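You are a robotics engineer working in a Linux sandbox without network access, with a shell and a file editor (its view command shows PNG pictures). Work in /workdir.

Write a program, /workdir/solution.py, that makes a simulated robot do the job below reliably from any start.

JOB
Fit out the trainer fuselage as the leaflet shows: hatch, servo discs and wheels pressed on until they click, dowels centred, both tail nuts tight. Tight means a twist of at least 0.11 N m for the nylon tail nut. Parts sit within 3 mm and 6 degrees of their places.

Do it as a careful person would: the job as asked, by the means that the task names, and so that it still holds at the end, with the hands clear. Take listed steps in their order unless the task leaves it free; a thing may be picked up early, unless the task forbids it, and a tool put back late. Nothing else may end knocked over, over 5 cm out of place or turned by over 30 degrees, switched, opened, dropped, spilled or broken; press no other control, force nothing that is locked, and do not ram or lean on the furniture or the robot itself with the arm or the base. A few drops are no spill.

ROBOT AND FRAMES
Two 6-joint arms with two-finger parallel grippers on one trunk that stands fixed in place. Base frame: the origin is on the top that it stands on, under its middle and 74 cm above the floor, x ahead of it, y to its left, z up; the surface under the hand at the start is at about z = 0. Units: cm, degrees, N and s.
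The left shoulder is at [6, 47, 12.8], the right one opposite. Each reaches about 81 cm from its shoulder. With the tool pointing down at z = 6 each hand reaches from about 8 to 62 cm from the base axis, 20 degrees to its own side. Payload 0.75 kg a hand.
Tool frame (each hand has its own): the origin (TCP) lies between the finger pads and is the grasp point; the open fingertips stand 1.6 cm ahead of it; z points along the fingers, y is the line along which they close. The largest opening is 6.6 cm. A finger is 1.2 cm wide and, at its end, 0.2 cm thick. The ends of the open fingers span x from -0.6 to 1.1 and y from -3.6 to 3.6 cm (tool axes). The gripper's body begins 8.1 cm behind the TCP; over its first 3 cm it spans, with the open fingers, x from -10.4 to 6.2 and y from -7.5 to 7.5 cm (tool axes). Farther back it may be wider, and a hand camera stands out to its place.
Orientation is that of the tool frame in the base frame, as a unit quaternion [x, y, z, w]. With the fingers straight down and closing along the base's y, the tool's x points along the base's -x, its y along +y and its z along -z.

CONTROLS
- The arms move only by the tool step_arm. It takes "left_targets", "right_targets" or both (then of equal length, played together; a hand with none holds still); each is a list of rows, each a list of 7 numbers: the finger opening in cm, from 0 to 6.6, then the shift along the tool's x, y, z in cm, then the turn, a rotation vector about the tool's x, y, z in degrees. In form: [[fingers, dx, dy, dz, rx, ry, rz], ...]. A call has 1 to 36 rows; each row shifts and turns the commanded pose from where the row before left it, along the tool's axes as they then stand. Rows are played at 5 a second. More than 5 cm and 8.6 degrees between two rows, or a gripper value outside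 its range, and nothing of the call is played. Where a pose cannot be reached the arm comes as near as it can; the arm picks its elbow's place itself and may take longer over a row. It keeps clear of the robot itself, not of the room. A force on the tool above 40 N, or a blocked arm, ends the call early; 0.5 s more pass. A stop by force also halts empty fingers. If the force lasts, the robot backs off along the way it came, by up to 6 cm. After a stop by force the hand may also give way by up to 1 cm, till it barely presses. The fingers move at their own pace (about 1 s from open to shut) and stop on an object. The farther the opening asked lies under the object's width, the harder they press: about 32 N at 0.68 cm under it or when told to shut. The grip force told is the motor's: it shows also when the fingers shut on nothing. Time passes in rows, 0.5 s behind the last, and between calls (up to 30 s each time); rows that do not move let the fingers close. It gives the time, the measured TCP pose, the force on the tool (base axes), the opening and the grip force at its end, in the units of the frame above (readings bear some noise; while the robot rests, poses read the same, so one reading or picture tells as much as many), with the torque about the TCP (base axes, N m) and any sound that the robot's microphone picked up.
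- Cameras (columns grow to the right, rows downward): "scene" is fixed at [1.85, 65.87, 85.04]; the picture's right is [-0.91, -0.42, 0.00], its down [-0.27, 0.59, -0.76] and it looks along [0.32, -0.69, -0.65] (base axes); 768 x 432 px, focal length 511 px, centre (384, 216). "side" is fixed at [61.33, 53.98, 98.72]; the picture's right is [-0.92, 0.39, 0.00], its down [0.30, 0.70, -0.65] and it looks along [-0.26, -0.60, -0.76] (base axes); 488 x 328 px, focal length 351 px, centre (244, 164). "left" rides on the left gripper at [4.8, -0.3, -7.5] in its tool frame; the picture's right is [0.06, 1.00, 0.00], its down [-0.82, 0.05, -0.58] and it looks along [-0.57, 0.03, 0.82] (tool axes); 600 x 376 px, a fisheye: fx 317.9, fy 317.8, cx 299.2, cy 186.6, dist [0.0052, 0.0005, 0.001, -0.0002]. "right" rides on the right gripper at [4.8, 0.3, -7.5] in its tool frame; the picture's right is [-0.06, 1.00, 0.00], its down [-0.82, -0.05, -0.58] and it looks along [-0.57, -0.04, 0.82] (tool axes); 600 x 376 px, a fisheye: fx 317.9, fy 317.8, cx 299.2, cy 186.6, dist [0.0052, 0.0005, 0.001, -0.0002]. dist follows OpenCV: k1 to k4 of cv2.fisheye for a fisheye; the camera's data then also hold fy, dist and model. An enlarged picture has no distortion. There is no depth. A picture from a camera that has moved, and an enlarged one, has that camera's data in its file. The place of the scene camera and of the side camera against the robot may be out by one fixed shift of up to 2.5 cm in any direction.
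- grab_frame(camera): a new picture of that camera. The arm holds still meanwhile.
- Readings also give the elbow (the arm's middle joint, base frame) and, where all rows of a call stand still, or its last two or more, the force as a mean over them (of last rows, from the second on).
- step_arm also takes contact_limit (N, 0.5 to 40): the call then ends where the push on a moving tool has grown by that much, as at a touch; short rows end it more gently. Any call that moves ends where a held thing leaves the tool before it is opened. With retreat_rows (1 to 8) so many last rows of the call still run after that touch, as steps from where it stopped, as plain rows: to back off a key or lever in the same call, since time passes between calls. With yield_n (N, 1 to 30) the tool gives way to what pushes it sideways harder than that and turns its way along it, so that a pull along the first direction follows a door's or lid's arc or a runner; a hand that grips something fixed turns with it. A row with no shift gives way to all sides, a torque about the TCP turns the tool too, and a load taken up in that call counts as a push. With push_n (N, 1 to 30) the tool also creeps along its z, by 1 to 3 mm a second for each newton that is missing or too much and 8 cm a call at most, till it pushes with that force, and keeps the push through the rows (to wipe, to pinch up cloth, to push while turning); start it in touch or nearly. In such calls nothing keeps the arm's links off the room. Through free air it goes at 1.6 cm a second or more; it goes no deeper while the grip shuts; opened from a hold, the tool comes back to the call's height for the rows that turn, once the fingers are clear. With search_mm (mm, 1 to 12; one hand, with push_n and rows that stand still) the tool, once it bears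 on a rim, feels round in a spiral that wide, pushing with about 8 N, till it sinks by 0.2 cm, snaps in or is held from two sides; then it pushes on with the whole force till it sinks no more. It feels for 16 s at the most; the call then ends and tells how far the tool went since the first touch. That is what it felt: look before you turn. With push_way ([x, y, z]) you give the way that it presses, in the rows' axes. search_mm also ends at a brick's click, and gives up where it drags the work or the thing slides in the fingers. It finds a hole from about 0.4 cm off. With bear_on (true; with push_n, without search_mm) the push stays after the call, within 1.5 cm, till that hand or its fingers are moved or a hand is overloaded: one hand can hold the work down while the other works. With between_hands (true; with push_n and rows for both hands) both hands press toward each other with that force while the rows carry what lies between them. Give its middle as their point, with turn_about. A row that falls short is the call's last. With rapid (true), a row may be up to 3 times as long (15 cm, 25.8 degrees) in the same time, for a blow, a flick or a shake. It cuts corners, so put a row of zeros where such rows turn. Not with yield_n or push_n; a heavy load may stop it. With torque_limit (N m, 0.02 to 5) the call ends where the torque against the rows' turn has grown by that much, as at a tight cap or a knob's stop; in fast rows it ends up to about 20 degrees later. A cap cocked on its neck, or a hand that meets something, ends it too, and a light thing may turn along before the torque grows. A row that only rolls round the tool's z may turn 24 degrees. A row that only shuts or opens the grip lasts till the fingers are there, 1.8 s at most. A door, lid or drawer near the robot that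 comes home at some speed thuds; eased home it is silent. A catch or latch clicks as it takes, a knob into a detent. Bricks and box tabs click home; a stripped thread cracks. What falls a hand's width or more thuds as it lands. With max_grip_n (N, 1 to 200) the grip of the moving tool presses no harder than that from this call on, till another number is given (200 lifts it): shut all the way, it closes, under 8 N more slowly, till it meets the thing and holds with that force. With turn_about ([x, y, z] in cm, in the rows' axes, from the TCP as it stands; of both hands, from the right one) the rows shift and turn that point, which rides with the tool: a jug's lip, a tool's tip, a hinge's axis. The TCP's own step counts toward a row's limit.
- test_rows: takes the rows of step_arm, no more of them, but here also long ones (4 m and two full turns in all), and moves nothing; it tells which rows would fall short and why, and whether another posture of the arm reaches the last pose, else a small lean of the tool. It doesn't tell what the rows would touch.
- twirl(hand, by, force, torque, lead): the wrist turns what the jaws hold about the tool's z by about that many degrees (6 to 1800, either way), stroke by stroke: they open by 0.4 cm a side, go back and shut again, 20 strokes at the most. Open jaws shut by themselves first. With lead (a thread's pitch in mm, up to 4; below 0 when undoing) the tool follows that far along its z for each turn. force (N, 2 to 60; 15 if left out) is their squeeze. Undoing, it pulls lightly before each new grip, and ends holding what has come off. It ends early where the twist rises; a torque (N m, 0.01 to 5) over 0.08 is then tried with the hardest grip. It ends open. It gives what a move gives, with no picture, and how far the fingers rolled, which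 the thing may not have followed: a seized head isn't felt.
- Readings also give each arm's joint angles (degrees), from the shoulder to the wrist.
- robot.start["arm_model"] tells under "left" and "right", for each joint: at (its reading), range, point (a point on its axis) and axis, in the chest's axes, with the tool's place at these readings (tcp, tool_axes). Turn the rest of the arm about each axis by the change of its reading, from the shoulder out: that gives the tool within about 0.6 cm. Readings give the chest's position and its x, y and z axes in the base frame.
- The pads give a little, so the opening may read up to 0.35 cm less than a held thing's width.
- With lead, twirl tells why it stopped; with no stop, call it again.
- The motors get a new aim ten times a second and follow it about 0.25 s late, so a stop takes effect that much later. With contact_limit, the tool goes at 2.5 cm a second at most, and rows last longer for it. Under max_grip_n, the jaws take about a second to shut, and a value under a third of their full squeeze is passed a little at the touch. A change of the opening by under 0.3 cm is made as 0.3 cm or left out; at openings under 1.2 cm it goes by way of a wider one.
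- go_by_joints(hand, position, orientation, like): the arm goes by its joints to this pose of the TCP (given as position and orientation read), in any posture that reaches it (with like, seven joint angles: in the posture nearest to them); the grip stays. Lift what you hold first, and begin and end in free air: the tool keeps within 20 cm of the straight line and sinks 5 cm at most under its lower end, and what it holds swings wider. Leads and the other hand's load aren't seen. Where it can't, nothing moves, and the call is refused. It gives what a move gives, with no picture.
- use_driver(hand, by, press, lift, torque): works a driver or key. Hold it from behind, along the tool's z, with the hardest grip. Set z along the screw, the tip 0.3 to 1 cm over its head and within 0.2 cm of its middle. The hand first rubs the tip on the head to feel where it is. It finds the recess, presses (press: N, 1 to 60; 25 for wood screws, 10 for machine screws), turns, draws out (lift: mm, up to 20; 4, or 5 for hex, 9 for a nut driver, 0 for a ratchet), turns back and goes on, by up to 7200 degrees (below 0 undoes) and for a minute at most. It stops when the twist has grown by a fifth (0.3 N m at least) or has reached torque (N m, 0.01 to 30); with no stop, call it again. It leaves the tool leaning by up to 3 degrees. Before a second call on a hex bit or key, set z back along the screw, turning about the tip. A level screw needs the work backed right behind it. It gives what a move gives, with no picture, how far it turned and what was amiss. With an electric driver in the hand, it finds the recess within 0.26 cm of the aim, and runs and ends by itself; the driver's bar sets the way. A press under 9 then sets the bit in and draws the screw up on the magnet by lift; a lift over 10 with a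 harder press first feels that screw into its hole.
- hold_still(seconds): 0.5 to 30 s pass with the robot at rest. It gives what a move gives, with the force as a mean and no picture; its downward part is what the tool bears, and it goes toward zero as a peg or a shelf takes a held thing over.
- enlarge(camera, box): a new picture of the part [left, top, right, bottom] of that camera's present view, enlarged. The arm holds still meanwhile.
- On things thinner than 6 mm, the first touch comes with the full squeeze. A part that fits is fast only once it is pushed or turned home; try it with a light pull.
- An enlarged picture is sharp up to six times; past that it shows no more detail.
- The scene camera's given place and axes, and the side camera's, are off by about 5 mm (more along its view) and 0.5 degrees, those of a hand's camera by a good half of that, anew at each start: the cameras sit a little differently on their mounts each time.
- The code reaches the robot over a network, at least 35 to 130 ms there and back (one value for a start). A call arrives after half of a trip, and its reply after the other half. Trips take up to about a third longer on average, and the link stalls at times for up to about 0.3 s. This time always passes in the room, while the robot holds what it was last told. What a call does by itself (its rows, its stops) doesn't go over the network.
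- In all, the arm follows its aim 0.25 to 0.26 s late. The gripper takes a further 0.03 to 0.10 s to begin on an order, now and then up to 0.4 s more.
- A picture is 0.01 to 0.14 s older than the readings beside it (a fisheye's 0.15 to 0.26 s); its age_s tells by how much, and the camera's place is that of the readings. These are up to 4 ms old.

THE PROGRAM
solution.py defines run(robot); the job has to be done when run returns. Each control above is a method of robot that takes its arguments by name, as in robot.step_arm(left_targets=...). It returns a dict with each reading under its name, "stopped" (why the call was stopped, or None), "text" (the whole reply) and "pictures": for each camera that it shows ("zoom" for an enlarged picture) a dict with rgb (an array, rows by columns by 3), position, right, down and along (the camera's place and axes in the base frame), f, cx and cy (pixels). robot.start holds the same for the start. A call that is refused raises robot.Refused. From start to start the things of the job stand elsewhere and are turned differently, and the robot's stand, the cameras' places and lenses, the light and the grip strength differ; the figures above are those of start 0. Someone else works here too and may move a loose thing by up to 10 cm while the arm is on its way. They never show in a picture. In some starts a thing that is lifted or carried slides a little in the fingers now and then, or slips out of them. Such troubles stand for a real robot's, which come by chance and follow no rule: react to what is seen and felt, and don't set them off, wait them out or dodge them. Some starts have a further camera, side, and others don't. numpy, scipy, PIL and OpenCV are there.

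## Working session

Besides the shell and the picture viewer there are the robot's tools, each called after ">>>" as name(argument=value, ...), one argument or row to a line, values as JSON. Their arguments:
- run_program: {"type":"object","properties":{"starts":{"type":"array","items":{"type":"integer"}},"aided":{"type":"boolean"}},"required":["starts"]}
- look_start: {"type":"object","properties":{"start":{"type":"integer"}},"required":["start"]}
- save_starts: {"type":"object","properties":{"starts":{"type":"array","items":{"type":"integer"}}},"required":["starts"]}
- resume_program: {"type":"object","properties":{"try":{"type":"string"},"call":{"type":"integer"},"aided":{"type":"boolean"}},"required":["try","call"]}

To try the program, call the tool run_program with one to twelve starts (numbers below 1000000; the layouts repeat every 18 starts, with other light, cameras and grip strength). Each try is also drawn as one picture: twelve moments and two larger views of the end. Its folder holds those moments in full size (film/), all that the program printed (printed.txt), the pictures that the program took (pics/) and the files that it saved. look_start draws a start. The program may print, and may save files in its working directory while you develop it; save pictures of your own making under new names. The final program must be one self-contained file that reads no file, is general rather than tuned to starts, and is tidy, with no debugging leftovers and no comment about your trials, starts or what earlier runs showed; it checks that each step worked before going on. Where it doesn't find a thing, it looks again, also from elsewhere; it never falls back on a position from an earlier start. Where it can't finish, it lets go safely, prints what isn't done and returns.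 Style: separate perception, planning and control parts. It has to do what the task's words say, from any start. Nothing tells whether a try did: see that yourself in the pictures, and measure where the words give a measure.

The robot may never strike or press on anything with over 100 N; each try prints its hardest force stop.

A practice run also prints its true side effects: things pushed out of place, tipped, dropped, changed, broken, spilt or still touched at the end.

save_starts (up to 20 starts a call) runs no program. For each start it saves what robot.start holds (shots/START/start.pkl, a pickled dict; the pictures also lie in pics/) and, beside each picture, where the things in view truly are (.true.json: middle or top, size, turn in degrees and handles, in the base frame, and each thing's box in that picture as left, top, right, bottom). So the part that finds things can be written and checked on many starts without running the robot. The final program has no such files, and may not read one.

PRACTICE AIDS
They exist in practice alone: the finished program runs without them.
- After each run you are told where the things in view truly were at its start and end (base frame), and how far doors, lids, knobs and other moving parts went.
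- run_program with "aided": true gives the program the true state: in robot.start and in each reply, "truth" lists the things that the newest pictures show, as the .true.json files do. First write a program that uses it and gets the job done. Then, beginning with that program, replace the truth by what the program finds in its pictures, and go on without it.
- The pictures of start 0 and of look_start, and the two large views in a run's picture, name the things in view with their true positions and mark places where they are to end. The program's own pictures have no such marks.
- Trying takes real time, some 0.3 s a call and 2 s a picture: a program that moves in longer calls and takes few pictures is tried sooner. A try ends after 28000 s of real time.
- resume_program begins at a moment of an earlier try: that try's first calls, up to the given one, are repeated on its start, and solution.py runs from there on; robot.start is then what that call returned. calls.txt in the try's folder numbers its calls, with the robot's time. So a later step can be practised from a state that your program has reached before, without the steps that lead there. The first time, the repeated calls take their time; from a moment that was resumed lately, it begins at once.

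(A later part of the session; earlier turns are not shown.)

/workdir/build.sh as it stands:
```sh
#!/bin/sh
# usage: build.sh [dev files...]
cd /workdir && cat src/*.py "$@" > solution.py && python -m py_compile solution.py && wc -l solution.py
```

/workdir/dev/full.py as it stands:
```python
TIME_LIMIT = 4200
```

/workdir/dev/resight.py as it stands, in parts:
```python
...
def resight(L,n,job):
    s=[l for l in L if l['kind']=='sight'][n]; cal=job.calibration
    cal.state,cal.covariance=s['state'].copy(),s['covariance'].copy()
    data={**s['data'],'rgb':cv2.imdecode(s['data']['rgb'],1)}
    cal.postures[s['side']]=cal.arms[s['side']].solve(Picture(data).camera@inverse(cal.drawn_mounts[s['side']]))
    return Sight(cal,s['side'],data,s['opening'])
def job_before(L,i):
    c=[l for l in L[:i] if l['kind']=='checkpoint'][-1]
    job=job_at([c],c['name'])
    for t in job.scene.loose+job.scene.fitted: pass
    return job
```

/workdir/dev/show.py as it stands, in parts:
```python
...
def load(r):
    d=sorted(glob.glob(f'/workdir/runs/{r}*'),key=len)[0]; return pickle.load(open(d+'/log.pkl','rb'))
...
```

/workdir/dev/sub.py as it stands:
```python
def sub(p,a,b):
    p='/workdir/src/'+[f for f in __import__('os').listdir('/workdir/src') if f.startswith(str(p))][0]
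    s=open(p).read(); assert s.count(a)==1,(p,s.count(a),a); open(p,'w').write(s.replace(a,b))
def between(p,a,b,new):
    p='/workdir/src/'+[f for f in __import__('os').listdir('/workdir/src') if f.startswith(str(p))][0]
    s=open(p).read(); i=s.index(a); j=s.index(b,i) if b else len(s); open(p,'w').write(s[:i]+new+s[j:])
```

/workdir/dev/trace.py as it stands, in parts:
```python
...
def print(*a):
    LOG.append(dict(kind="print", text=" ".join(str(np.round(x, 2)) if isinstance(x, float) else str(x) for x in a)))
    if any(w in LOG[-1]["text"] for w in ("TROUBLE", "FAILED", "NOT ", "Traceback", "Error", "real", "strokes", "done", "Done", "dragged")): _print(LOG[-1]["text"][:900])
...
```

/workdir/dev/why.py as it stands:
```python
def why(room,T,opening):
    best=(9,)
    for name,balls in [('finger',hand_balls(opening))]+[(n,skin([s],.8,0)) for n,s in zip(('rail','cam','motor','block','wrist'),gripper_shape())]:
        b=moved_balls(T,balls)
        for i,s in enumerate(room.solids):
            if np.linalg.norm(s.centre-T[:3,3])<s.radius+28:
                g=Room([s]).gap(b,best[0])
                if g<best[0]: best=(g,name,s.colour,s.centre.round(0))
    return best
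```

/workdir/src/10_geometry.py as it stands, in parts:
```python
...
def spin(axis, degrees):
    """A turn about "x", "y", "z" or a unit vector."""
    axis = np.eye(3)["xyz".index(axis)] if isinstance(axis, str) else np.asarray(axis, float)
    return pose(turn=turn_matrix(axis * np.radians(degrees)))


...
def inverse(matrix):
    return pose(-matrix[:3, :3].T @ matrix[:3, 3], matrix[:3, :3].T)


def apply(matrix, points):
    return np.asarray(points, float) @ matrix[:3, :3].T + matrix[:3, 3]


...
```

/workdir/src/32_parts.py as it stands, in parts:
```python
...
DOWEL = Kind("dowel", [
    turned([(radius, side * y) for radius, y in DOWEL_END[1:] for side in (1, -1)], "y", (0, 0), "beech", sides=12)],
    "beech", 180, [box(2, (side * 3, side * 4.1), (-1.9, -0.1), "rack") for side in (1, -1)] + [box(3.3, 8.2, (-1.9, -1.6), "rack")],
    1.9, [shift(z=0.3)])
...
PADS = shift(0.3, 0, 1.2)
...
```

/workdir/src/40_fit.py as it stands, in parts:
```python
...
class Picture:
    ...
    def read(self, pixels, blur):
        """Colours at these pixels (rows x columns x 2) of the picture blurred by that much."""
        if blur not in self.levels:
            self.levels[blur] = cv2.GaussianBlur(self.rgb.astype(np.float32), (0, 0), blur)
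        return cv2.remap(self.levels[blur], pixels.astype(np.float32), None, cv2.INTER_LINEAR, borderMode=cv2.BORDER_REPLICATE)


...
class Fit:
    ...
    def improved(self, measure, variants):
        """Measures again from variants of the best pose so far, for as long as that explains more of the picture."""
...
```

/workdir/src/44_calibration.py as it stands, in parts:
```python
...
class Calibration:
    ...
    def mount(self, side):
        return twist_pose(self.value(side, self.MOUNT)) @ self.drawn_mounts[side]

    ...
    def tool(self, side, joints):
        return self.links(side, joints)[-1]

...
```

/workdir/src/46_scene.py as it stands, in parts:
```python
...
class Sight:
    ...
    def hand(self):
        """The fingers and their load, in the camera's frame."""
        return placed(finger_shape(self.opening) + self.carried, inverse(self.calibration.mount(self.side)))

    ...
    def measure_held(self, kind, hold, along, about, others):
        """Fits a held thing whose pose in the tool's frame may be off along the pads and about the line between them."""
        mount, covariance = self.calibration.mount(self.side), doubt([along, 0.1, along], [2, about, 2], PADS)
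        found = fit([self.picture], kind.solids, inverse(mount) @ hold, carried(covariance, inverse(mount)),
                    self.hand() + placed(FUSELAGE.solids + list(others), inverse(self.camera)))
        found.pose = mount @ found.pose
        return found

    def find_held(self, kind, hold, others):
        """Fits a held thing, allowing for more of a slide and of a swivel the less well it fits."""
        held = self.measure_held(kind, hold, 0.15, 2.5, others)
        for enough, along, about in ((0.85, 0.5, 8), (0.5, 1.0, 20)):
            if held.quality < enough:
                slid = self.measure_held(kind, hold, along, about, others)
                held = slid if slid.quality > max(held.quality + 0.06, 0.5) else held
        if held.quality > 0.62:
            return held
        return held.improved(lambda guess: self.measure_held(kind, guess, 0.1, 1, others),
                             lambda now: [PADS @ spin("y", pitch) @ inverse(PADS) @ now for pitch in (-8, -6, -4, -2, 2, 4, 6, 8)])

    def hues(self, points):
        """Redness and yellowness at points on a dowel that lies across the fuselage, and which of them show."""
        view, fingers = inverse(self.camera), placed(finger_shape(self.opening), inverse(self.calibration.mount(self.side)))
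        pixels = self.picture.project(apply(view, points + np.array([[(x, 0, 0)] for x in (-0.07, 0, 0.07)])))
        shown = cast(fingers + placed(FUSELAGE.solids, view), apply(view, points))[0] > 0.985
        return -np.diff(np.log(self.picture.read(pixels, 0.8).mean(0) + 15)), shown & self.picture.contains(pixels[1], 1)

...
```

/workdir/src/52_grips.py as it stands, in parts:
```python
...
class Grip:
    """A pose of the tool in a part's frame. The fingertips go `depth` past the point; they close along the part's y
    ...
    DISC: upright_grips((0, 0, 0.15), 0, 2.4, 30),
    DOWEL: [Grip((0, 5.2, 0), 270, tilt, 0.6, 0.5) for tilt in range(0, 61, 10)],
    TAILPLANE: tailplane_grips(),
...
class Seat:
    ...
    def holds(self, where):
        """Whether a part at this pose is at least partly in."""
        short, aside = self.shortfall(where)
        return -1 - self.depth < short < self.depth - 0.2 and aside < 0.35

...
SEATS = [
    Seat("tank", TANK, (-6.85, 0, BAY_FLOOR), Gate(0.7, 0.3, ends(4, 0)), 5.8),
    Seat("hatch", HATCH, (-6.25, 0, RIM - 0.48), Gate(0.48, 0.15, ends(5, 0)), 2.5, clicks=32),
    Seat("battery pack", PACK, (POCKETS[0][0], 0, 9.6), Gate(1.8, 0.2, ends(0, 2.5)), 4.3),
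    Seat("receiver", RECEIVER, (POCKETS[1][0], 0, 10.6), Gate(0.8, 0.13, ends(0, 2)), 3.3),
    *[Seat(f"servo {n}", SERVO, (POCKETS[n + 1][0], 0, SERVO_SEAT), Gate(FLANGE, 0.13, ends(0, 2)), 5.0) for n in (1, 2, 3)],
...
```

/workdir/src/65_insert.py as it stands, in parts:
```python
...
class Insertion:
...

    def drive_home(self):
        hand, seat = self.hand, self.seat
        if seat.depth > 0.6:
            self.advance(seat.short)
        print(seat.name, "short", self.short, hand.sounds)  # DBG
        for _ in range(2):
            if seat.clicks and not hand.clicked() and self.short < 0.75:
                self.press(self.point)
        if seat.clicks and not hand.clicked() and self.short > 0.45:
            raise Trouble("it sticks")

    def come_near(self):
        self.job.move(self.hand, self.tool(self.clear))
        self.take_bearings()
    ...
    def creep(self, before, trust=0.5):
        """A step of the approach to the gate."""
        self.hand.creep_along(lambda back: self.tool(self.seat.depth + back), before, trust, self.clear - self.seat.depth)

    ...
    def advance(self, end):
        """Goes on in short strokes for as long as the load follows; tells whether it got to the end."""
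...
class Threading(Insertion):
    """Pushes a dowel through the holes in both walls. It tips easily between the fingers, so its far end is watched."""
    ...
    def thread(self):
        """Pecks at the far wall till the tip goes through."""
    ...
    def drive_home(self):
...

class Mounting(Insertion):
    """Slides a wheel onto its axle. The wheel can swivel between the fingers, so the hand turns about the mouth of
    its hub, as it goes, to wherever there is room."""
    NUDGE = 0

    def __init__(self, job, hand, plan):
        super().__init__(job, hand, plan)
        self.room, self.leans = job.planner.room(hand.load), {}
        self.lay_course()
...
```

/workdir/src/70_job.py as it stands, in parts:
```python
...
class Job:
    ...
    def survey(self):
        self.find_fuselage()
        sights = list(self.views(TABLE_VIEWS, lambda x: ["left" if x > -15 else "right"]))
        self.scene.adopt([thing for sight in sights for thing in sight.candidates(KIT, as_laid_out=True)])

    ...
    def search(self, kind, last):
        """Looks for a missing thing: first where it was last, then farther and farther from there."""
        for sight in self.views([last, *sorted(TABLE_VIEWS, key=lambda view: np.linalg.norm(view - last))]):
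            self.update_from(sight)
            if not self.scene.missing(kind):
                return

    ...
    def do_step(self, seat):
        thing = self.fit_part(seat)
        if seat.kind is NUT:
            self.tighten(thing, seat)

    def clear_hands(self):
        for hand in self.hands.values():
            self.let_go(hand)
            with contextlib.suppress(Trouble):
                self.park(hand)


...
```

```bash
cd /workdir && cat dev/pr.py; python dev/pr.py 036 'held|thread|tip|short|seen|grip miss|TROUBLE|FAILED|try' | cut -c1-170 | head -120; grep -n "DOWEL" src/32_parts.py src/30_shapes.py
```

```text
import sys,glob,pickle,re
for d in sorted(glob.glob(f'/workdir/runs/{sys.argv[1]}*')):
    try: L=pickle.load(open(d+'/log.pkl','rb'))
    except Exception as e: print(d,e); continue
    print('=====',d.split('/')[-1]); n=-1; t=0
    for i,l in enumerate(L):
        if l['kind']=='sight': n+=1
        if l['kind']=='play': t=l['reply']['t']
        if l['kind']=='print' and re.search(sys.argv[2] if len(sys.argv)>2 else '',l['text']): print(f'{i} s{n} t{t:.0f}',re.sub(r' +',' ',l['text'])[:220])
===== 036_start33
60 s11 t97 dowel grip miss [ 0.04 -0.05 0.04] width -0.14 tilt 19.6 right 27.5
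65 s12 t99 held 0.82 [-0.2 -0. 0.09 0.2 -0.47 0.14]
70 s13 t102 held 0.72 [ 0.12 0.01 -0.18 0.94 0.61 -0.29]
72 s13 t102 tip [ 0. -0. -0.05]
79 s14 t102 held 0.78 [ 0.02 0. -0.04 0.02 -0.52 -0.08]
81 s14 t102 tip [ 0. 0. -0.1]
89 s15 t102 held 0.78 [ 0.07 -0.01 0.04 0.21 -1.97 -0.24]
91 s15 t102 tip [ 0. 0. -0.3]
94 s15 t102 front dowel try 0 miss [ 0.21 0.21 -0.02]
109 s17 t121 thread 3.21 3.19 off [-0.12 -0.06 0.12]
115 s18 t125 thread 2.2 2.38 off [ 0.1 -0.02 0.21]
121 s19 t128 thread 2.2 2.39 off [-0.02 -0.02 0.12]
127 s20 t132 thread 2.2 2.36 off [-0. -0.02 0.16]
137 s21 t139 front dowel short -0.02
148 s22 t146 front dowel seen 0.7 short, aside -0.18 0.05 angle 0.55
169 s23 t156 dowel grip miss [-0.12 -0.01 -0.18] width -0.14 tilt 19.65 right 28.4
174 s24 t157 held 0.77 [-0.18 0. 0.14 0.01 -0.5 -0.22]
179 s25 t164 held 0.69 [ 0.17 0.01 -0.25 0.88 0.62 0.05]
181 s25 t164 tip [ 0. 0. -0.05]
188 s26 t164 held 0.67 [ 0.13 0. -0.12 0.43 -0.32 -0.19]
190 s26 t164 tip [ 0. 0. -0.02]
198 s27 t164 held 0.67 [ 0.11 0. -0.02 0.4 -1.05 0.21]
200 s27 t164 tip [ 0. 0. -0.07]
203 s27 t164 rear dowel try 0 miss [ 0.02 -0.08 -0.03]
215 s29 t181 thread 3.34 3.23 off [-0.02 -0.02 0.37]
227 s31 t188 thread 3.03 3.02 off [0.06 0.01 0.5 ]
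238 s33 t195 thread 3.1 3.1 off [ 0.02 -0.05 0.5 ]
244 s34 t199 thread 2.2 2.67 off [-0.02 -0.06 0.48]
256 s35 t207 rear dowel short -0.0
267 s36 t215 rear dowel seen 0.71 short, aside -0.49 0.05 angle 0.61
277 s37 t221 rear dowel seen 0.49 short, aside -0.51 0.01 angle 0.35
289 s37 t229 dowel grip miss [0.06 0.07 0.44] width -0.14 tilt 10.6 right 27.7
297 s38 t229 rear dowel short -0.04
308 s39 t237 rear dowel seen 0.79 short, aside 0.03 0.08 angle 0.35
===== 036_start34
61 s11 t107 dowel grip miss [ 0.17 0.05 -0.22] width -0.14 tilt 19.57 left 29.6
66 s12 t109 held 0.83 [-0.03 -0.01 -0.03 0.01 -0.06 0.31]
71 s13 t111 held 0.83 [ 0.08 0. -0.11 -0.22 0.26 -0.03]
73 s13 t111 tip [ 0. -0. -0.07]
80 s14 t111 held 0.83 [ 0.08 -0. -0.09 -0.21 -0.29 -0.03]
82 s14 t111 tip [0. 0. 0.03]
90 s15 t111 held 0.85 [ 0.17 0. -0.05 -0.01 -0.35 -0.03]
92 s15 t111 tip [0. 0. 0.03]
95 s15 t111 front dowel try 0 miss [-0.28 0.46 -0.12]
107 s17 t127 thread 3.26 3.16 off [-0.03 -0.03 0.31]
123 s18 t134 front dowel short -0.06
134 s19 t143 front dowel seen 0.69 short, aside -0.59 0.09 angle 0.46
136 s19 t143 front dowel FAILED no grip reaches both the part and its place
===== 036_start35
60 s11 t102 dowel grip miss [-0.11 -0.02 -0.09] width -0.15 tilt 19.68 right 32.0
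65 s12 t104 held 0.82 [-0.11 -0.01 -0. 0.43 -0.84 -0.07]
70 s13 t106 held 0.76 [ 0.09 0.01 -0.19 0.65 0.67 -0.12]
72 s13 t106 tip [-0. 0. -0.1]
79 s14 t106 held 0.81 [ 0.11 -0.01 -0.12 -0.11 -0.61 -0.01]
81 s14 t106 tip [ 0. 0. -0.07]
84 s14 t106 front dowel try 0 miss [-0.02 -0.11 -0.07]
96 s16 t120 thread 3.21 3.11 off [-0.08 -0.03 0.48]
106 s17 t129 front dowel short 0.01
117 s18 t134 front dowel seen 0.67 short, aside -0.35 0.03 angle 0.5
127 s19 t138 front dowel seen 0.84 short, aside -0.29 0.03 angle 0.59
139 s19 t144 dowel grip miss [-0.06 0.11 -0.32] width -0.13 tilt 19.04 right 31.9
151 s20 t144 front dowel short 0.1
162 s21 t153 front dowel seen 0.67 short, aside 0.02 0.05 angle 0.33
183 s22 t162 dowel grip miss [-0.03 -0.06 -0.04] width -0.15 tilt 19.74 right 32.7
188 s23 t164 held 0.84 [-0.08 -0.01 -0.03 0.72 -0.2 -0.3 ]
193 s24 t169 held 0.79 [ 0.09 0.01 -0.19 0.77 0.61 -0.06]
195 s24 t169 tip [-0. -0. -0.05]
202 s25 t169 held 0.83 [ 0.08 -0. -0.05 0.17 -0.37 -0.1 ]
204 s25 t169 tip [ 0. 0. -0.03]
207 s25 t169 rear dowel try 0 miss [ 0.07 -0.15 0.06]
219 s27 t182 thread 3.16 3.09 off [-0.06 -0.09 0.28]
231 s29 t190 thread 2.85 2.83 off [-0.08 -0. 0.5 ]
242 s31 t197 thread 2.92 2.88 off [ 0.07 -0. 0.5 ]
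248 s32 t201 thread 2.2 2.46 off [ 0.03 -0.04 0.5 ]
254 s33 t205 thread 2.2 2.45 off [0.04 0.03 0.17]
262 s34 t211 rear dowel short 0.05
273 s35 t218 rear dowel seen 0.73 short, aside -0.26 0.06 angle 0.67
283 s36 t224 rear dowel seen 0.65 short, aside -0.29 0.03 angle 0.43
295 s36 t232 dowel grip miss [-0.07 -0.05 -0.11] width -0.13 tilt 10.72 right 31.9
307 s37 t232 rear dowel short 0.05
318 s38 t241 rear dowel seen 0.81 short, aside 0.07 0.07 angle 0.51
===== 036_start38
61 s11 t111 dowel grip miss [ 0.06 0.02 -0.12] width -0.14 tilt 19.58 left 28.2
66 s12 t113 held 0.79 [-0.14 0.01 0.23 -0.01 -0.86 -0.01]
71 s13 t116 held 0.74 [ 0.1 -0.01 -0.17 -0.96 0.62 0.26]
73 s13 t116 tip [ 0. -0. -0.03]
80 s14 t116 held 0.79 [ 0.06 0. 0.02 0.42 -2.05 0.01]
82 s14 t116 tip [ 0. 0. -0.3]
85 s14 t116 front dowel try 0 miss [-0.14 0.11 0.01]
100 s16 t133 thread 3.33 3.33 off [ 0.03 -0.03 0.04]
110 s17 t139 front dowel short 0.06
121 s18 t146 front dowel seen 0.69 short, aside -0.05 0.06 angle 0.33
143 s19 t165 dowel grip miss [ 0.01 -0.07 -0.05] width -0.14 tilt 9.54 right 28.4
148 s20 t167 held 0.76 [ 0.01 0.01 -0.04 0.03 0.16 0.15]
153 s21 t172 held 0.75 [ 0.04 0.02 -0.1 0.27 0.44 0.16]
155 s21 t172 tip [ 0. -0. -0.07]
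162 s22 t172 held 0.76 [ 0.03 -0.01 -0.05 0.28 -0.38 -0.1 ]
164 s22 t172 tip [ 0. -0. 0.]
172 s23 t172 held 0.74 [ 0.01 0. 0.03 0.18 -0.14 0.02]
174 s23 t172 tip [ 0. 0. -0.03]
177 s23 t172 rear dowel try 0 miss [ 0.12 0.17 -0.05]
189 s25 t189 thread 3.19 3.14 off [ 0.01 -0.1 0.42]
197 s26 t196 rear dowel short -0.03
208 s27 t201 rear dowel seen 0.74 short, aside -0.22 0.06 angle 0.69
218 s28 t207 rear dowel seen 0.6 short, aside -0.25 0.02 angle 0.44
230 s28 t215 dowel grip miss [-0.04 -0.02 -0.05] width -0.14 tilt 10.56 right 27.7
242 s29 t215 rear dowel short 0.09
253 s30 t225 rear dowel seen 0.75 short, aside 0.17 0.04 angle 0.44
src/32_parts.py:26:WHEEL_RADIUS, WHEEL_HALF_WIDTH, DOWEL_HALF_LENGTH, FIN_THICKNESS, RIB_Y = 2.697, 0.845, 5.8, 0.6, 6.8
src/32_parts.py:27:DOWEL_TIP = (0, -DOWEL_HALF_LENGTH, 0)
src/32_parts.py:46:DOWEL_END = [(0.29, 3.7), (0.29, 5.68), (0.21, DOWEL_HALF_LENGTH)]
src/32_parts.py:47:DOWEL = Kind("dowel", [
src/32_parts.py:48:    turned([(radius, side * y) for radius, y in DOWEL_END[1:] for side in (1, -1)], "y", (0, 0), "beech", sides=12)],
src/32_parts.py:51:DOWEL_ENDS = Kind("ends of a dowel", [
src/32_parts.py:52:    turned([(radius, side * y) for radius, y in DOWEL_END], "y", (0, 0), "beech", sides=12) for side in (1, -1)], "beech", 180)
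src/30_shapes.py:5:DOWEL_HOLES, DOWEL_HEIGHT = (-13.4, -37.6), 12.1
src/30_shapes.py:55:        solids += [rod(0.35, "y", (x, DOWEL_HEIGHT), (side * 3.595, side * 4.015), "hole") for x in DOWEL_HOLES]
```

```bash
cd /workdir && cat dev/t5.py dev/resight.py dev/state.py; ls runs | tail -40 | tr '\n' ' '; df -h /workdir | tail -1
```

```text
exec(open('/workdir/dev/resight.py').read())
def kind(r,ch,sides): return Kind("dowel",[turned([(a,s*y) for a,y in ((r,5.8-ch),(r-ch*0.7,5.8)) for s in (1,-1)],"y",(0,0),"beech",sides=sides)],"beech",180)
V=[(0.29,.12,12),(0.3,.12,16),(0.3,.06,16),(0.31,.12,16),(0.32,.12,16)]; K=[kind(*v) for v in V]; R=[]
for d in sorted(glob.glob('/workdir/runs/034*')):
    L=pickle.load(open(d+'/log.pkl','rb'))
    for i,l in enumerate(L):
        if l['kind']=='print' and 'dowel grip miss' in l['text']:
            f=next(((j,k) for j,k in enumerate(L[i:i+8],i) if k['kind']=='fit' and 'measure_held' in k['by']),None)
            if not f: continue
            j,k=f; job=job_before(L,i); sight=resight(L,k['sight'],job); hold=job.calibration.mount(sight.side)@k['guess']
            row=[]
            for kk in K:
                h=hold
                for _ in range(2): r=sight.measure_held(kk,h,0.15,2.5,job.scene.stands); h=r.pose
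                dd=inverse(hold)@h; sgn=np.sign((inverse(hold)@PADS)[1,3]); p=np.array([0,5.2*sgn,0])
                row.append([r.quality,(apply(dd,p)-p)[1]*sgn,(apply(h,p)-apply(hold,p))[2]])
            R.append(row); print(d[-7:],l['text'].split('tilt')[1][:5],np.array(row).ravel())
print(V); print(np.mean(R,0)); print(np.std(R,0))
exec(open('/workdir/dev/state.py').read())
def resight(L,n,job):
    s=[l for l in L if l['kind']=='sight'][n]; cal=job.calibration
    cal.state,cal.covariance=s['state'].copy(),s['covariance'].copy()
    data={**s['data'],'rgb':cv2.imdecode(s['data']['rgb'],1)}
    cal.postures[s['side']]=cal.arms[s['side']].solve(Picture(data).camera@inverse(cal.drawn_mounts[s['side']]))
    return Sight(cal,s['side'],data,s['opening'])
def job_before(L,i):
    c=[l for l in L[:i] if l['kind']=='checkpoint'][-1]
    job=job_at([c],c['name'])
    for t in job.scene.loose+job.scene.fitted: pass
    return job
exec(open('/workdir/dev/show.py').read().split("if __name__")[0])
exec(open('/workdir/dev/why.py').read())
import io,zlib
def job_at(L,name,which=-1):
    c=[l for l in L if l['kind']=='checkpoint' and l['name']==name][which]
    u=pickle.Unpickler(io.BytesIO(zlib.decompress(c['data']))); shared={**{k.name:k for k in KIT},**{'seat '+s.name:s for s in SEATS},'robot':None}
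    u.persistent_load=lambda k: globals()[k[6:]] if k.startswith('class ') else shared[k]
    return u.load()
def tilt(T): return np.degrees(np.arccos(-T[2,2]))
030_start17 030_start2 030_start3 030_start5 030_start6 030_start7 031_start19 031_start20 031_start21 031_start22 031_start23 031_start24 031_start25 031_start26 031_start27 031_start28 031_start29 031_start30 032_start1 033_start19 033_start20 033_start24 033_start25 033_start27 034_start19 034_start31 034_start32 034_start33 034_start34 034_start35 034_start36 034_start37 034_start38 034_start39 034_start40 034_start41 036_start33 036_start34 036_start35 036_start38 /dev/vda        252G  9.5G   72G  12% /
```

```bash
cd /workdir && ./build.sh dev/trace.py dev/full.py && cat > dev/t6.py <<'EOF'
exec(open('/workdir/dev/resight.py').read())
import re
for d in sorted(glob.glob('/workdir/runs/03[146]*')):
    L=pickle.load(open(d+'/log.pkl','rb'))
    for i,l in enumerate(L):
        if l['kind']=='print' and l['text'].startswith('dowel grip miss'):
            end=next((j for j in range(i+1,len(L)) if L[j]['kind']=='print' and re.search('dowel seen|TROUBLE',L[j]['text'])),len(L)-1)
            fits=[k for k in L[i:end] if k['kind']=='fit' and 'measure_held' in k['by']]
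            if not fits: continue
            job=job_before(L,i); firsts={}
            for k in fits: firsts.setdefault(k['sight'],k)
            sight=resight(L,fits[0]['sight'],job); hold=job.calibration.mount(sight.side)@fits[0]['guess']
            sgn=np.sign((inverse(hold)@PADS)[1,3]); p=np.array([0,5.2*sgn,0]); al=lambda h:(apply(inverse(hold)@h,p)-p)[1]*sgn
            last=job.calibration.mount(sight.side)@list(firsts.values())[-1]['pose']
            sh=[x['text'] for x in L[i:end] if x['kind']=='print' and 'dowel short' in x['text']]
            try: res=float(L[end]['text'].split('aside')[1].split()[0])-float(sh[-1].split()[-1])
            except Exception: res=np.nan
            row=[];h=hold
            for n,k in firsts.items():
                sight=resight(L,n,job); oth=job.scene.stands
                a=sight.measure_held(DOWEL,h,0.02,2.5,oth); b=sight.measure_held(DOWEL,h,0.5,8,oth)
                row.append(f'{a.quality:.2f}/{b.quality:.2f}({al(b.pose):+.1f})'); h=a.pose
            print(d[-11:],l['text'].split('tilt')[1][:11],f'drift {al(last):+.2f} err {res:+.2f} sum {res+al(last):+.2f} tight {al(h):+.2f}',*row[:4])
EOF
time python dev/t6.py
```

```text
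2583 solution.py
031_start19  20.15 righ drift -0.18 err +nan sum +nan tight +0.04 0.73/0.72(+0.1) 0.79/0.80(+0.3) 0.82/0.80(+0.3) 0.82/0.83(+0.2)
031_start19  39.23 left drift -0.06 err +nan sum +nan tight +0.06 0.51/0.42(+0.4) 0.39/0.40(+0.2) 0.49/0.35(+0.3) 0.44/0.45(-1.1)
031_start19  40.62 righ drift -0.25 err +0.52 sum +0.27 tight -0.04 0.59/0.67(-0.2) 0.55/0.55(+0.0) 0.69/0.66(-0.2) 0.62/0.52(+0.9)
031_start19  9.99 right drift -0.18 err +0.13 sum -0.05 tight +0.08 0.70/0.77(-0.0) 0.68/0.72(+0.1) 0.69/0.74(+0.0) 0.67/0.74(+0.0)
031_start20  19.93 left drift -0.21 err +0.35 sum +0.14 tight -0.02 0.83/0.83(-0.1) 0.79/0.79(+0.2) 0.83/0.83(+0.1) 0.77/0.79(+0.3)
031_start20  10.4 right drift -0.05 err +0.12 sum +0.07 tight -0.03 0.66/0.65(+0.1) 0.67/0.69(+0.1) 0.68/0.69(+0.1) 0.71/0.72(+0.0)
031_start21  19.85 left drift -0.22 err +0.21 sum -0.01 tight -0.04 0.76/0.78(-0.1) 0.75/0.70(+0.1) 0.82/0.80(+0.0) 0.82/0.79(-0.1)
031_start21  10.45 righ drift -0.03 err +0.17 sum +0.14 tight +0.00 0.79/0.80(+0.1) 0.74/0.75(+0.1) 0.74/0.74(+0.1) 0.77/0.75(-0.0)
031_start22  20.38 righ drift -0.09 err +0.22 sum +0.13 tight -0.00 0.75/0.74(-0.0) 0.79/0.81(+0.2) 0.84/0.83(+0.2) 0.81/0.81(+0.1)
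031_start22  20.25 righ drift -0.17 err +0.26 sum +0.09 tight -0.04 0.72/0.73(-0.1) 0.76/0.72(+0.2) 0.73/0.68(+0.2) 0.77/0.71(+0.3)
031_start23  20.36 righ drift +0.03 err +0.02 sum +0.05 tight -0.00 0.72/0.71(-0.0) 0.83/0.83(+0.2) 0.83/0.83(+0.2) 0.84/0.82(+0.2)
031_start23  20.09 righ drift +0.02 err +0.04 sum +0.06 tight +0.01 0.77/0.76(+0.2) 0.83/0.85(+0.3) 0.84/0.86(+0.3) 0.83/0.84(+0.1)
031_start24  20.32 left drift -0.00 err +0.06 sum +0.06 tight -0.01 0.82/0.81(-0.0) 0.77/0.73(+0.3) 0.81/0.72(+0.3) 0.82/0.78(+0.2)
031_start24  10.24 righ drift -0.01 err +nan sum +nan tight +0.01 0.69/0.70(+0.0) 0.76/0.75(+0.0)
031_start25  20.26 righ drift -0.04 err +nan sum +nan tight +0.00 0.71/0.72(-0.1) 0.75/0.68(+0.2) 0.75/0.75(+0.1) 0.79/0.74(-0.0)
031_start25  20.3 left  drift +0.27 err +nan sum +nan tight -0.00 0.76/0.77(+0.1) 0.74/0.73(+0.4) 0.77/0.74(+0.4) 0.78/0.72(+0.2)
031_start25  10.24 righ drift +0.00 err +0.18 sum +0.18 tight +0.00 0.74/0.76(+0.0) 0.69/0.73(+0.1) 0.77/0.76(+0.2) 0.73/0.74(+0.1)
031_start25  19.81 righ drift -0.22 err +nan sum +nan tight -0.00 0.75/0.77(-0.1) 0.74/0.66(+0.1) 0.77/0.77(-0.1) 0.77/0.80(+0.1)
031_start25  0.16 right drift -0.05 err +0.03 sum -0.02 tight -0.03 0.80/0.77(+0.0) 0.84/0.81(+0.0) 0.85/0.84(-0.0) 0.79/0.78(-0.1)
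031_start26  20.11 left drift -0.20 err +0.29 sum +0.09 tight -0.02 0.76/0.77(-0.1) 0.83/0.76(+0.2) 0.88/0.86(-0.0) 0.83/0.75(+0.2)
031_start26  10.5 right drift -0.02 err +0.10 sum +0.08 tight -0.02 0.76/0.72(+0.1) 0.75/0.78(+0.1) 0.79/0.77(+0.1) 0.78/0.78(+0.1)
031_start27  20.56 righ drift -0.07 err +0.22 sum +0.15 tight -0.03 0.75/0.75(-0.1) 0.76/0.64(+0.1) 0.79/0.79(+0.2) 0.79/0.77(+0.2)
031_start27  20.01 righ drift +0.09 err +0.26 sum +0.35 tight +0.06 0.79/0.77(+0.2) 0.73/0.72(+0.4) 0.75/0.76(+0.5) 0.80/0.77(+0.2)
031_start28  20.24 righ drift -0.07 err +0.19 sum +0.12 tight -0.01 0.84/0.81(-0.1) 0.80/0.82(+0.3) 0.82/0.83(+0.3) 0.74/0.69(-0.1)
031_start28  20.3 right drift -0.05 err +0.13 sum +0.08 tight -0.03 0.84/0.83(+0.1) 0.81/0.81(+0.2) 0.85/0.84(+0.2) 0.83/0.82(+0.1)
031_start29  20.38 righ drift -0.05 err +0.10 sum +0.05 tight -0.03 0.80/0.80(-0.1) 0.81/0.77(+0.2) 0.80/0.80(+0.3) 0.81/0.81(+0.3)
031_start29  19.87 righ drift -0.05 err +0.20 sum +0.15 tight -0.02 0.81/0.82(-0.0) 0.79/0.79(+0.1) 0.81/0.83(+0.1) 0.81/0.82(-0.0)
031_start30  19.95 righ drift +0.11 err +0.06 sum +0.17 tight +0.04 0.82/0.83(+0.1) 0.77/0.75(+0.4) 0.77/0.79(+0.4) 0.80/0.82(+0.4)
031_start30  19.74 righ drift +0.12 err -0.01 sum +0.11 tight -0.01 0.69/0.69(+0.1) 0.69/0.63(+0.3) 0.71/0.69(+0.4) 0.75/0.66(+0.5)
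034_start19  19.71 righ drift +0.13 err -0.13 sum +0.00 tight +0.03 0.74/0.74(+0.0) 0.84/0.84(+0.1) 0.83/0.84(+0.3) 0.82/0.81(+0.2)
034_start19  19.57 righ drift +0.25 err -0.22 sum +0.03 tight +0.00 0.79/0.79(+0.0) 0.80/0.79(+0.2) 0.80/0.79(+0.0)
034_start31  19.72 left drift +0.13 err -0.08 sum +0.05 tight +0.01 0.81/0.86(-0.2) 0.84/0.85(+0.0) 0.82/0.82(+0.1) 0.81/0.81(-0.0)
034_start31  9.82 right drift +0.22 err -0.06 sum +0.16 tight -0.00 0.75/0.76(+0.1) 0.79/0.82(+0.2) 0.81/0.83(+0.2)
034_start33  20.14 righ drift -0.01 err -0.09 sum -0.10 tight -0.04 0.78/0.84(-0.4) 0.75/0.75(-0.1) 0.78/0.74(+0.0)
034_start33  29.67 left drift +0.09 err +nan sum +nan tight +0.03 0.76/0.81(-0.1) 0.79/0.80(-0.1) 0.73/0.73(-0.1) 0.75/0.66(+0.5)
034_start35  20.03 righ drift +0.25 err -0.18 sum +0.07 tight +0.01 0.83/0.85(+0.1) 0.81/0.82(+0.1) 0.80/0.81(+0.3)
034_start35  30.07 left drift +0.03 err +nan sum +nan tight +0.02 0.75/0.77(-0.3) 0.73/0.76(-0.2) 0.74/0.77(-0.2) 0.74/0.73(-0.1)
034_start35  20.15 righ drift +0.32 err -0.14 sum +0.18 tight +0.05 0.81/0.81(-0.0) 0.79/0.79(+0.1) 0.79/0.77(+0.3) 0.75/0.76(+0.2)
034_start36  20.01 righ drift +0.02 err +0.04 sum +0.06 tight +0.00 0.59/0.58(-0.1) 0.74/0.73(+0.1) 0.76/0.75(+0.0)
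034_start36  19.99 righ drift +0.09 err -0.22 sum -0.13 tight -0.02 0.73/0.79(-0.1) 0.73/0.74(+0.0) 0.75/0.73(+0.1)
034_start37  19.88 righ drift +0.26 err -0.27 sum -0.01 tight -0.01 0.77/0.76(-0.1) 0.82/0.78(+0.1) 0.82/0.84(+0.1) 0.83/0.82(+0.3)
034_start37  19.84 righ drift +0.28 err -0.33 sum -0.05 tight +0.01 0.76/0.78(-0.2) 0.78/0.79(+0.1) 0.80/0.73(+0.3) 0.80/0.79(+0.2)
034_start38  19.96 left drift -0.02 err -0.01 sum -0.03 tight -0.02 0.79/0.84(-0.4) 0.76/0.76(+0.0) 0.75/0.74(+0.1)
034_start38  10.0 right drift +0.22 err +0.07 sum +0.29 tight +0.02 0.75/0.75(+0.1) 0.75/0.75(+0.2) 0.76/0.76(+0.3)
034_start39  19.82 left drift +0.24 err -0.21 sum +0.03 tight +0.01 0.80/0.80(-0.1) 0.83/0.81(+0.1) 0.82/0.81(+0.3)
034_start39  10.06 righ drift +0.08 err -0.08 sum -0.00 tight -0.02 0.82/0.75(+0.1) 0.75/0.77(+0.1) 0.75/0.76(+0.0)
034_start40  20.11 righ drift -0.00 err -0.07 sum -0.07 tight -0.04 0.68/0.71(-0.1) 0.80/0.74(+0.1) 0.85/0.86(-0.0)
034_start40  19.75 righ drift +0.23 err -0.30 sum -0.07 tight +0.00 0.63/0.64(-0.1) 0.70/0.70(+0.1) 0.71/0.73(+0.3)
034_start41  20.17 righ drift +0.07 err -0.17 sum -0.10 tight -0.01 0.72/0.72(-0.1) 0.83/0.84(+0.1) 0.82/0.82(+0.1)
034_start41  19.74 righ drift +0.36 err -0.10 sum +0.26 tight +0.05 0.72/0.75(-0.2) 0.83/0.83(+0.1) 0.82/0.83(+0.2) 0.81/0.83(+0.4)
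036_start33  19.6 right drift +0.06 err -0.16 sum -0.10 tight -0.07 0.75/0.83(-0.3) 0.71/0.70(+0.1) 0.76/0.76(+0.1) 0.77/0.77(+0.0)
036_start33  19.65 righ drift +0.30 err -0.49 sum -0.19 tight -0.02 0.75/0.79(-0.3) 0.72/0.66(+0.1) 0.72/0.65(+0.2) 0.76/0.69(+0.2)
036_start34  19.57 left drift +0.37 err -0.53 sum -0.16 tight +0.01 0.82/0.82(-0.0) 0.84/0.83(+0.1) 0.83/0.83(+0.2) 0.83/0.85(+0.3)
036_start35  19.68 righ drift +0.21 err -0.36 sum -0.15 tight -0.02 0.82/0.83(-0.1) 0.77/0.76(+0.2) 0.79/0.79(+0.2)
036_start35  19.74 righ drift +0.17 err -0.31 sum -0.14 tight -0.02 0.83/0.84(-0.1) 0.80/0.80(+0.2) 0.83/0.83(+0.2)
036_start38  19.58 left drift +0.00 err -0.11 sum -0.11 tight +0.02 0.76/0.81(-0.3) 0.76/0.75(+0.1) 0.78/0.77(+0.2)
036_start38  9.54 right drift +0.11 err -0.19 sum -0.08 tight +0.01 0.76/0.76(+0.0) 0.74/0.73(+0.1) 0.77/0.76(+0.1) 0.75/0.73(+0.1)
real	0m28.255s
user	0m47.403s
sys	0m1.516s
```

```bash
cd /workdir && cat > /tmp/e.py <<'EOF'
exec(open('/workdir/dev/sub.py').read())
between(46,'    def find_held(','    def hues(','''    def find_held(self, kind, hold, others):
        """Fits a held thing, allowing for more of a slide and of a swivel the less well it fits. A dowel's distance
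        hardly shows, so it takes more to believe that one has slid."""
        slide, gain = (0.02, 0.12) if kind is DOWEL else (0.15, 0.06)
        held = self.measure_held(kind, hold, slide, 2.5, others)
        for enough, along, about in ((0.85, 0.5, 8), (0.5, 1.0, 20)):
            if held.quality < enough:
                slid = self.measure_held(kind, hold, along, about, others)
                held = slid if slid.quality > max(held.quality + gain, 0.5) else held
        if held.quality > 0.62:
            return held
        return held.improved(lambda guess: self.measure_held(kind, guess, min(slide, 0.1), 1, others),
                             lambda now: [PADS @ spin("y", pitch) @ inverse(PADS) @ now for pitch in (-8, -6, -4, -2, 2, 4, 6, 8)])

''')
sub(52,'''[Grip((0, 5.2, 0), 270, tilt, 0.6, 0.5) for tilt in range(0, 61, 10)],''','''[Grip((0, y, 0), 270, tilt, 0.6, 0.5, cost) for y, cost in ((5.2, 0), (5.7, 5)) for tilt in range(0, 61, 10)],''')
between(65,'''    def drive_home(self):
        self.thread()''','''class Mounting''','''    def drive_home(self):
        """A fresh dowel is left a little short, as it is more easily pushed on than pulled back."""
        end = 0 if self.seat.holds(self.plan.lying) else 0.12
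        self.thread()
        self.advance(end)
        for _ in range(4):
            left = self.short - end
            if 0.06 < abs(left) < 1.2:
                self.hand.creep(self.tool(end - 0.5 * np.clip(left, -0.5, 0.5)), np.sign(left) * self.way, 0)
        print(self.seat.name, "short", self.short)  # DBG


''')
EOF
python /tmp/e.py && cat > dev/x6.py <<'EOF'
TIME_LIMIT = 1000
_dh = Threading.drive_home
ONCE = []
def _d(self):
    _dh(self)
    if not ONCE and self.job.calibration.state[1] > 14:
        ONCE.append(1); self.hand.creep(self.tool(-0.75), self.way, 0); print("overshoot", self.short)
Threading.drive_home = _d
def experiment(robot):
    job = Job(robot); job.survey()
    for i in (10, 11):
        try: job.do_step(SEATS[i]); print(SEATS[i].name, "done at", job.hands["left"].reply["t"], job.hands["right"].reply["t"])
        except Trouble as e: print(SEATS[i].name, "FAILED", e); break
    job.clear_hands()
EOF
./build.sh dev/trace.py dev/x6.py; sed -n 1,106p src/44_calibration.py
```

```text
2601 solution.py


# ======================================================================================================
# PERCEPTION: where the hands truly are. From here on, poses are in the fuselage's frame.
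# ======================================================================================================
SIDES = ("left", "right")


def read_pose(readings, side):
    return pose(readings[side + "_position"], Rotation.from_quat(readings[side + "_orientation"]).as_matrix())


def twist_spread(centimetres, degrees):
    return np.r_[[centimetres] * 3, [np.radians(degrees)] * 3]


class Calibration:
    """A Kalman filter over the fuselage's x, y and heading and, for each arm, its joint offsets, its camera's mount,
    its footing, and a remainder that holds only near the posture in which it was seen."""
    OFFSETS, MOUNT, FOOTING, REMAINDER = np.arange(24).reshape(4, 6)
    ARM_SPREAD = np.r_[0.8, 0.4, 0.4, 2.5, 2.5, 2.5, twist_spread(0.3, 0.3), twist_spread(0.1, 0.12), twist_spread(0.06, 0.13)]

    def __init__(self, start):
        self.arms = {side: Kinematics(start, side) for side in SIDES}
        self.drawn_mounts = {side: inverse(read_pose(start, side)) @ Picture(start["pictures"][side]).camera for side in SIDES}
        self.first = {"left": 3, "right": 27}
        self.postures = {side: np.zeros(6) for side in SIDES}
        self.state = np.r_[42.0, 12.0, 90.0, np.zeros(48)]
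        self.loosen()

    def loosen(self):
        """Makes it as unsure as it is before the hands' cameras have seen anything."""
        self.covariance = np.diag(np.r_[1.8, 1.8, 1.5, self.ARM_SPREAD, self.ARM_SPREAD] ** 2)

    @property
    def fuselage(self):
        """Its pose in the robot's base frame."""
        return shift(*self.state[:2]) @ spin("z", self.state[2])

    def move_fuselage(self, change):
        found = self.fuselage @ change
        self.state[:3] = *found[:2, 3], heading(found)

    def value(self, side, part):
        return self.state[self.first[side] + part]

    def mount(self, side):
        return twist_pose(self.value(side, self.MOUNT)) @ self.drawn_mounts[side]

    def base(self, side):
        shoulder = pose(self.arms[side].shoulder)
        return inverse(self.fuselage) @ shoulder @ twist_pose(self.value(side, self.FOOTING)) @ inverse(shoulder)

    def links(self, side, joints):
        """The true frames of the joints and, last, of the tool, at these joint readings."""
        frames = self.base(side) @ np.array(self.arms[side].frames(joints + self.value(side, self.OFFSETS)))
        frames[-1] = frames[-1] @ twist_pose(self.value(side, self.REMAINDER))
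        return frames

    def tool(self, side, joints):
        return self.links(side, joints)[-1]

    def joints(self, side, tools):
        """The joint readings at which the tool truly has these poses."""
        bare = inverse(self.base(side)) @ tools @ inverse(twist_pose(self.value(side, self.REMAINDER)))
        return self.arms[side].solve(bare) - self.value(side, self.OFFSETS)

    def arrive(self, side, joints):
        """Lets the remainder fade with the way that the arm has gone."""
        kept = np.exp(-np.linalg.norm(joints - self.postures[side]) / 60)
        slots, self.postures[side] = self.first[side] + self.REMAINDER, joints
        self.state[slots] *= kept
        self.covariance[slots] *= kept
        self.covariance[:, slots] *= kept
        self.covariance[slots, slots] += (1 - kept ** 2) * self.ARM_SPREAD[self.REMAINDER] ** 2

    def scene_effect(self, side, joints):
        """How a change of the state moves the fuselage and the table in the camera's frame."""
        arm, tool = self.arms[side], self.fuselage @ self.tool(side, joints)
        effect = np.zeros((6, len(self.state)))
        effect[:, :3] = adjoint(pose(self.fuselage[:3, 3]))[:, [0, 1, 5]] * [1, 1, np.radians(1)]
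        effect[:, self.first[side]:][:, :24] = -np.c_[
            arm.twists(joints + self.value(side, self.OFFSETS)), adjoint(tool), adjoint(pose(arm.shoulder)), adjoint(tool)]
        return adjoint(inverse(tool @ self.mount(side))) @ effect

    def finger_effect(self, side):
        effect = np.zeros((6, len(self.state)))
        effect[:, self.first[side] + self.MOUNT] = -adjoint(inverse(self.mount(side)))
        return effect

    def spread(self, effect):
        return effect @ self.covariance @ effect.T

    def explain(self, side, joints, seen):
        """Changes the state in the likeliest way that gives the fuselage this pose in a camera's frame."""
        for _ in range(3):
            effect = self.scene_effect(side, joints)
            surprise = pose_twist(seen @ self.tool(side, joints) @ self.mount(side))
            self.state = self.state + self.covariance @ effect.T @ np.linalg.solve(self.spread(effect), surprise)

    def learn(self, effect, guess, prior, found):
        """Takes in a fit that began from this guess and covariance."""
        gain = self.covariance @ effect.T @ np.linalg.inv(prior)
        self.state = self.state + gain @ pose_twist(found.pose @ inverse(guess))
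        self.covariance = self.covariance + gain @ (found.covariance - prior) @ gain.T
        self.covariance += np.diag(np.r_[0, 0, 0, 0.01 * self.ARM_SPREAD, 0.01 * self.ARM_SPREAD] ** 2)
```

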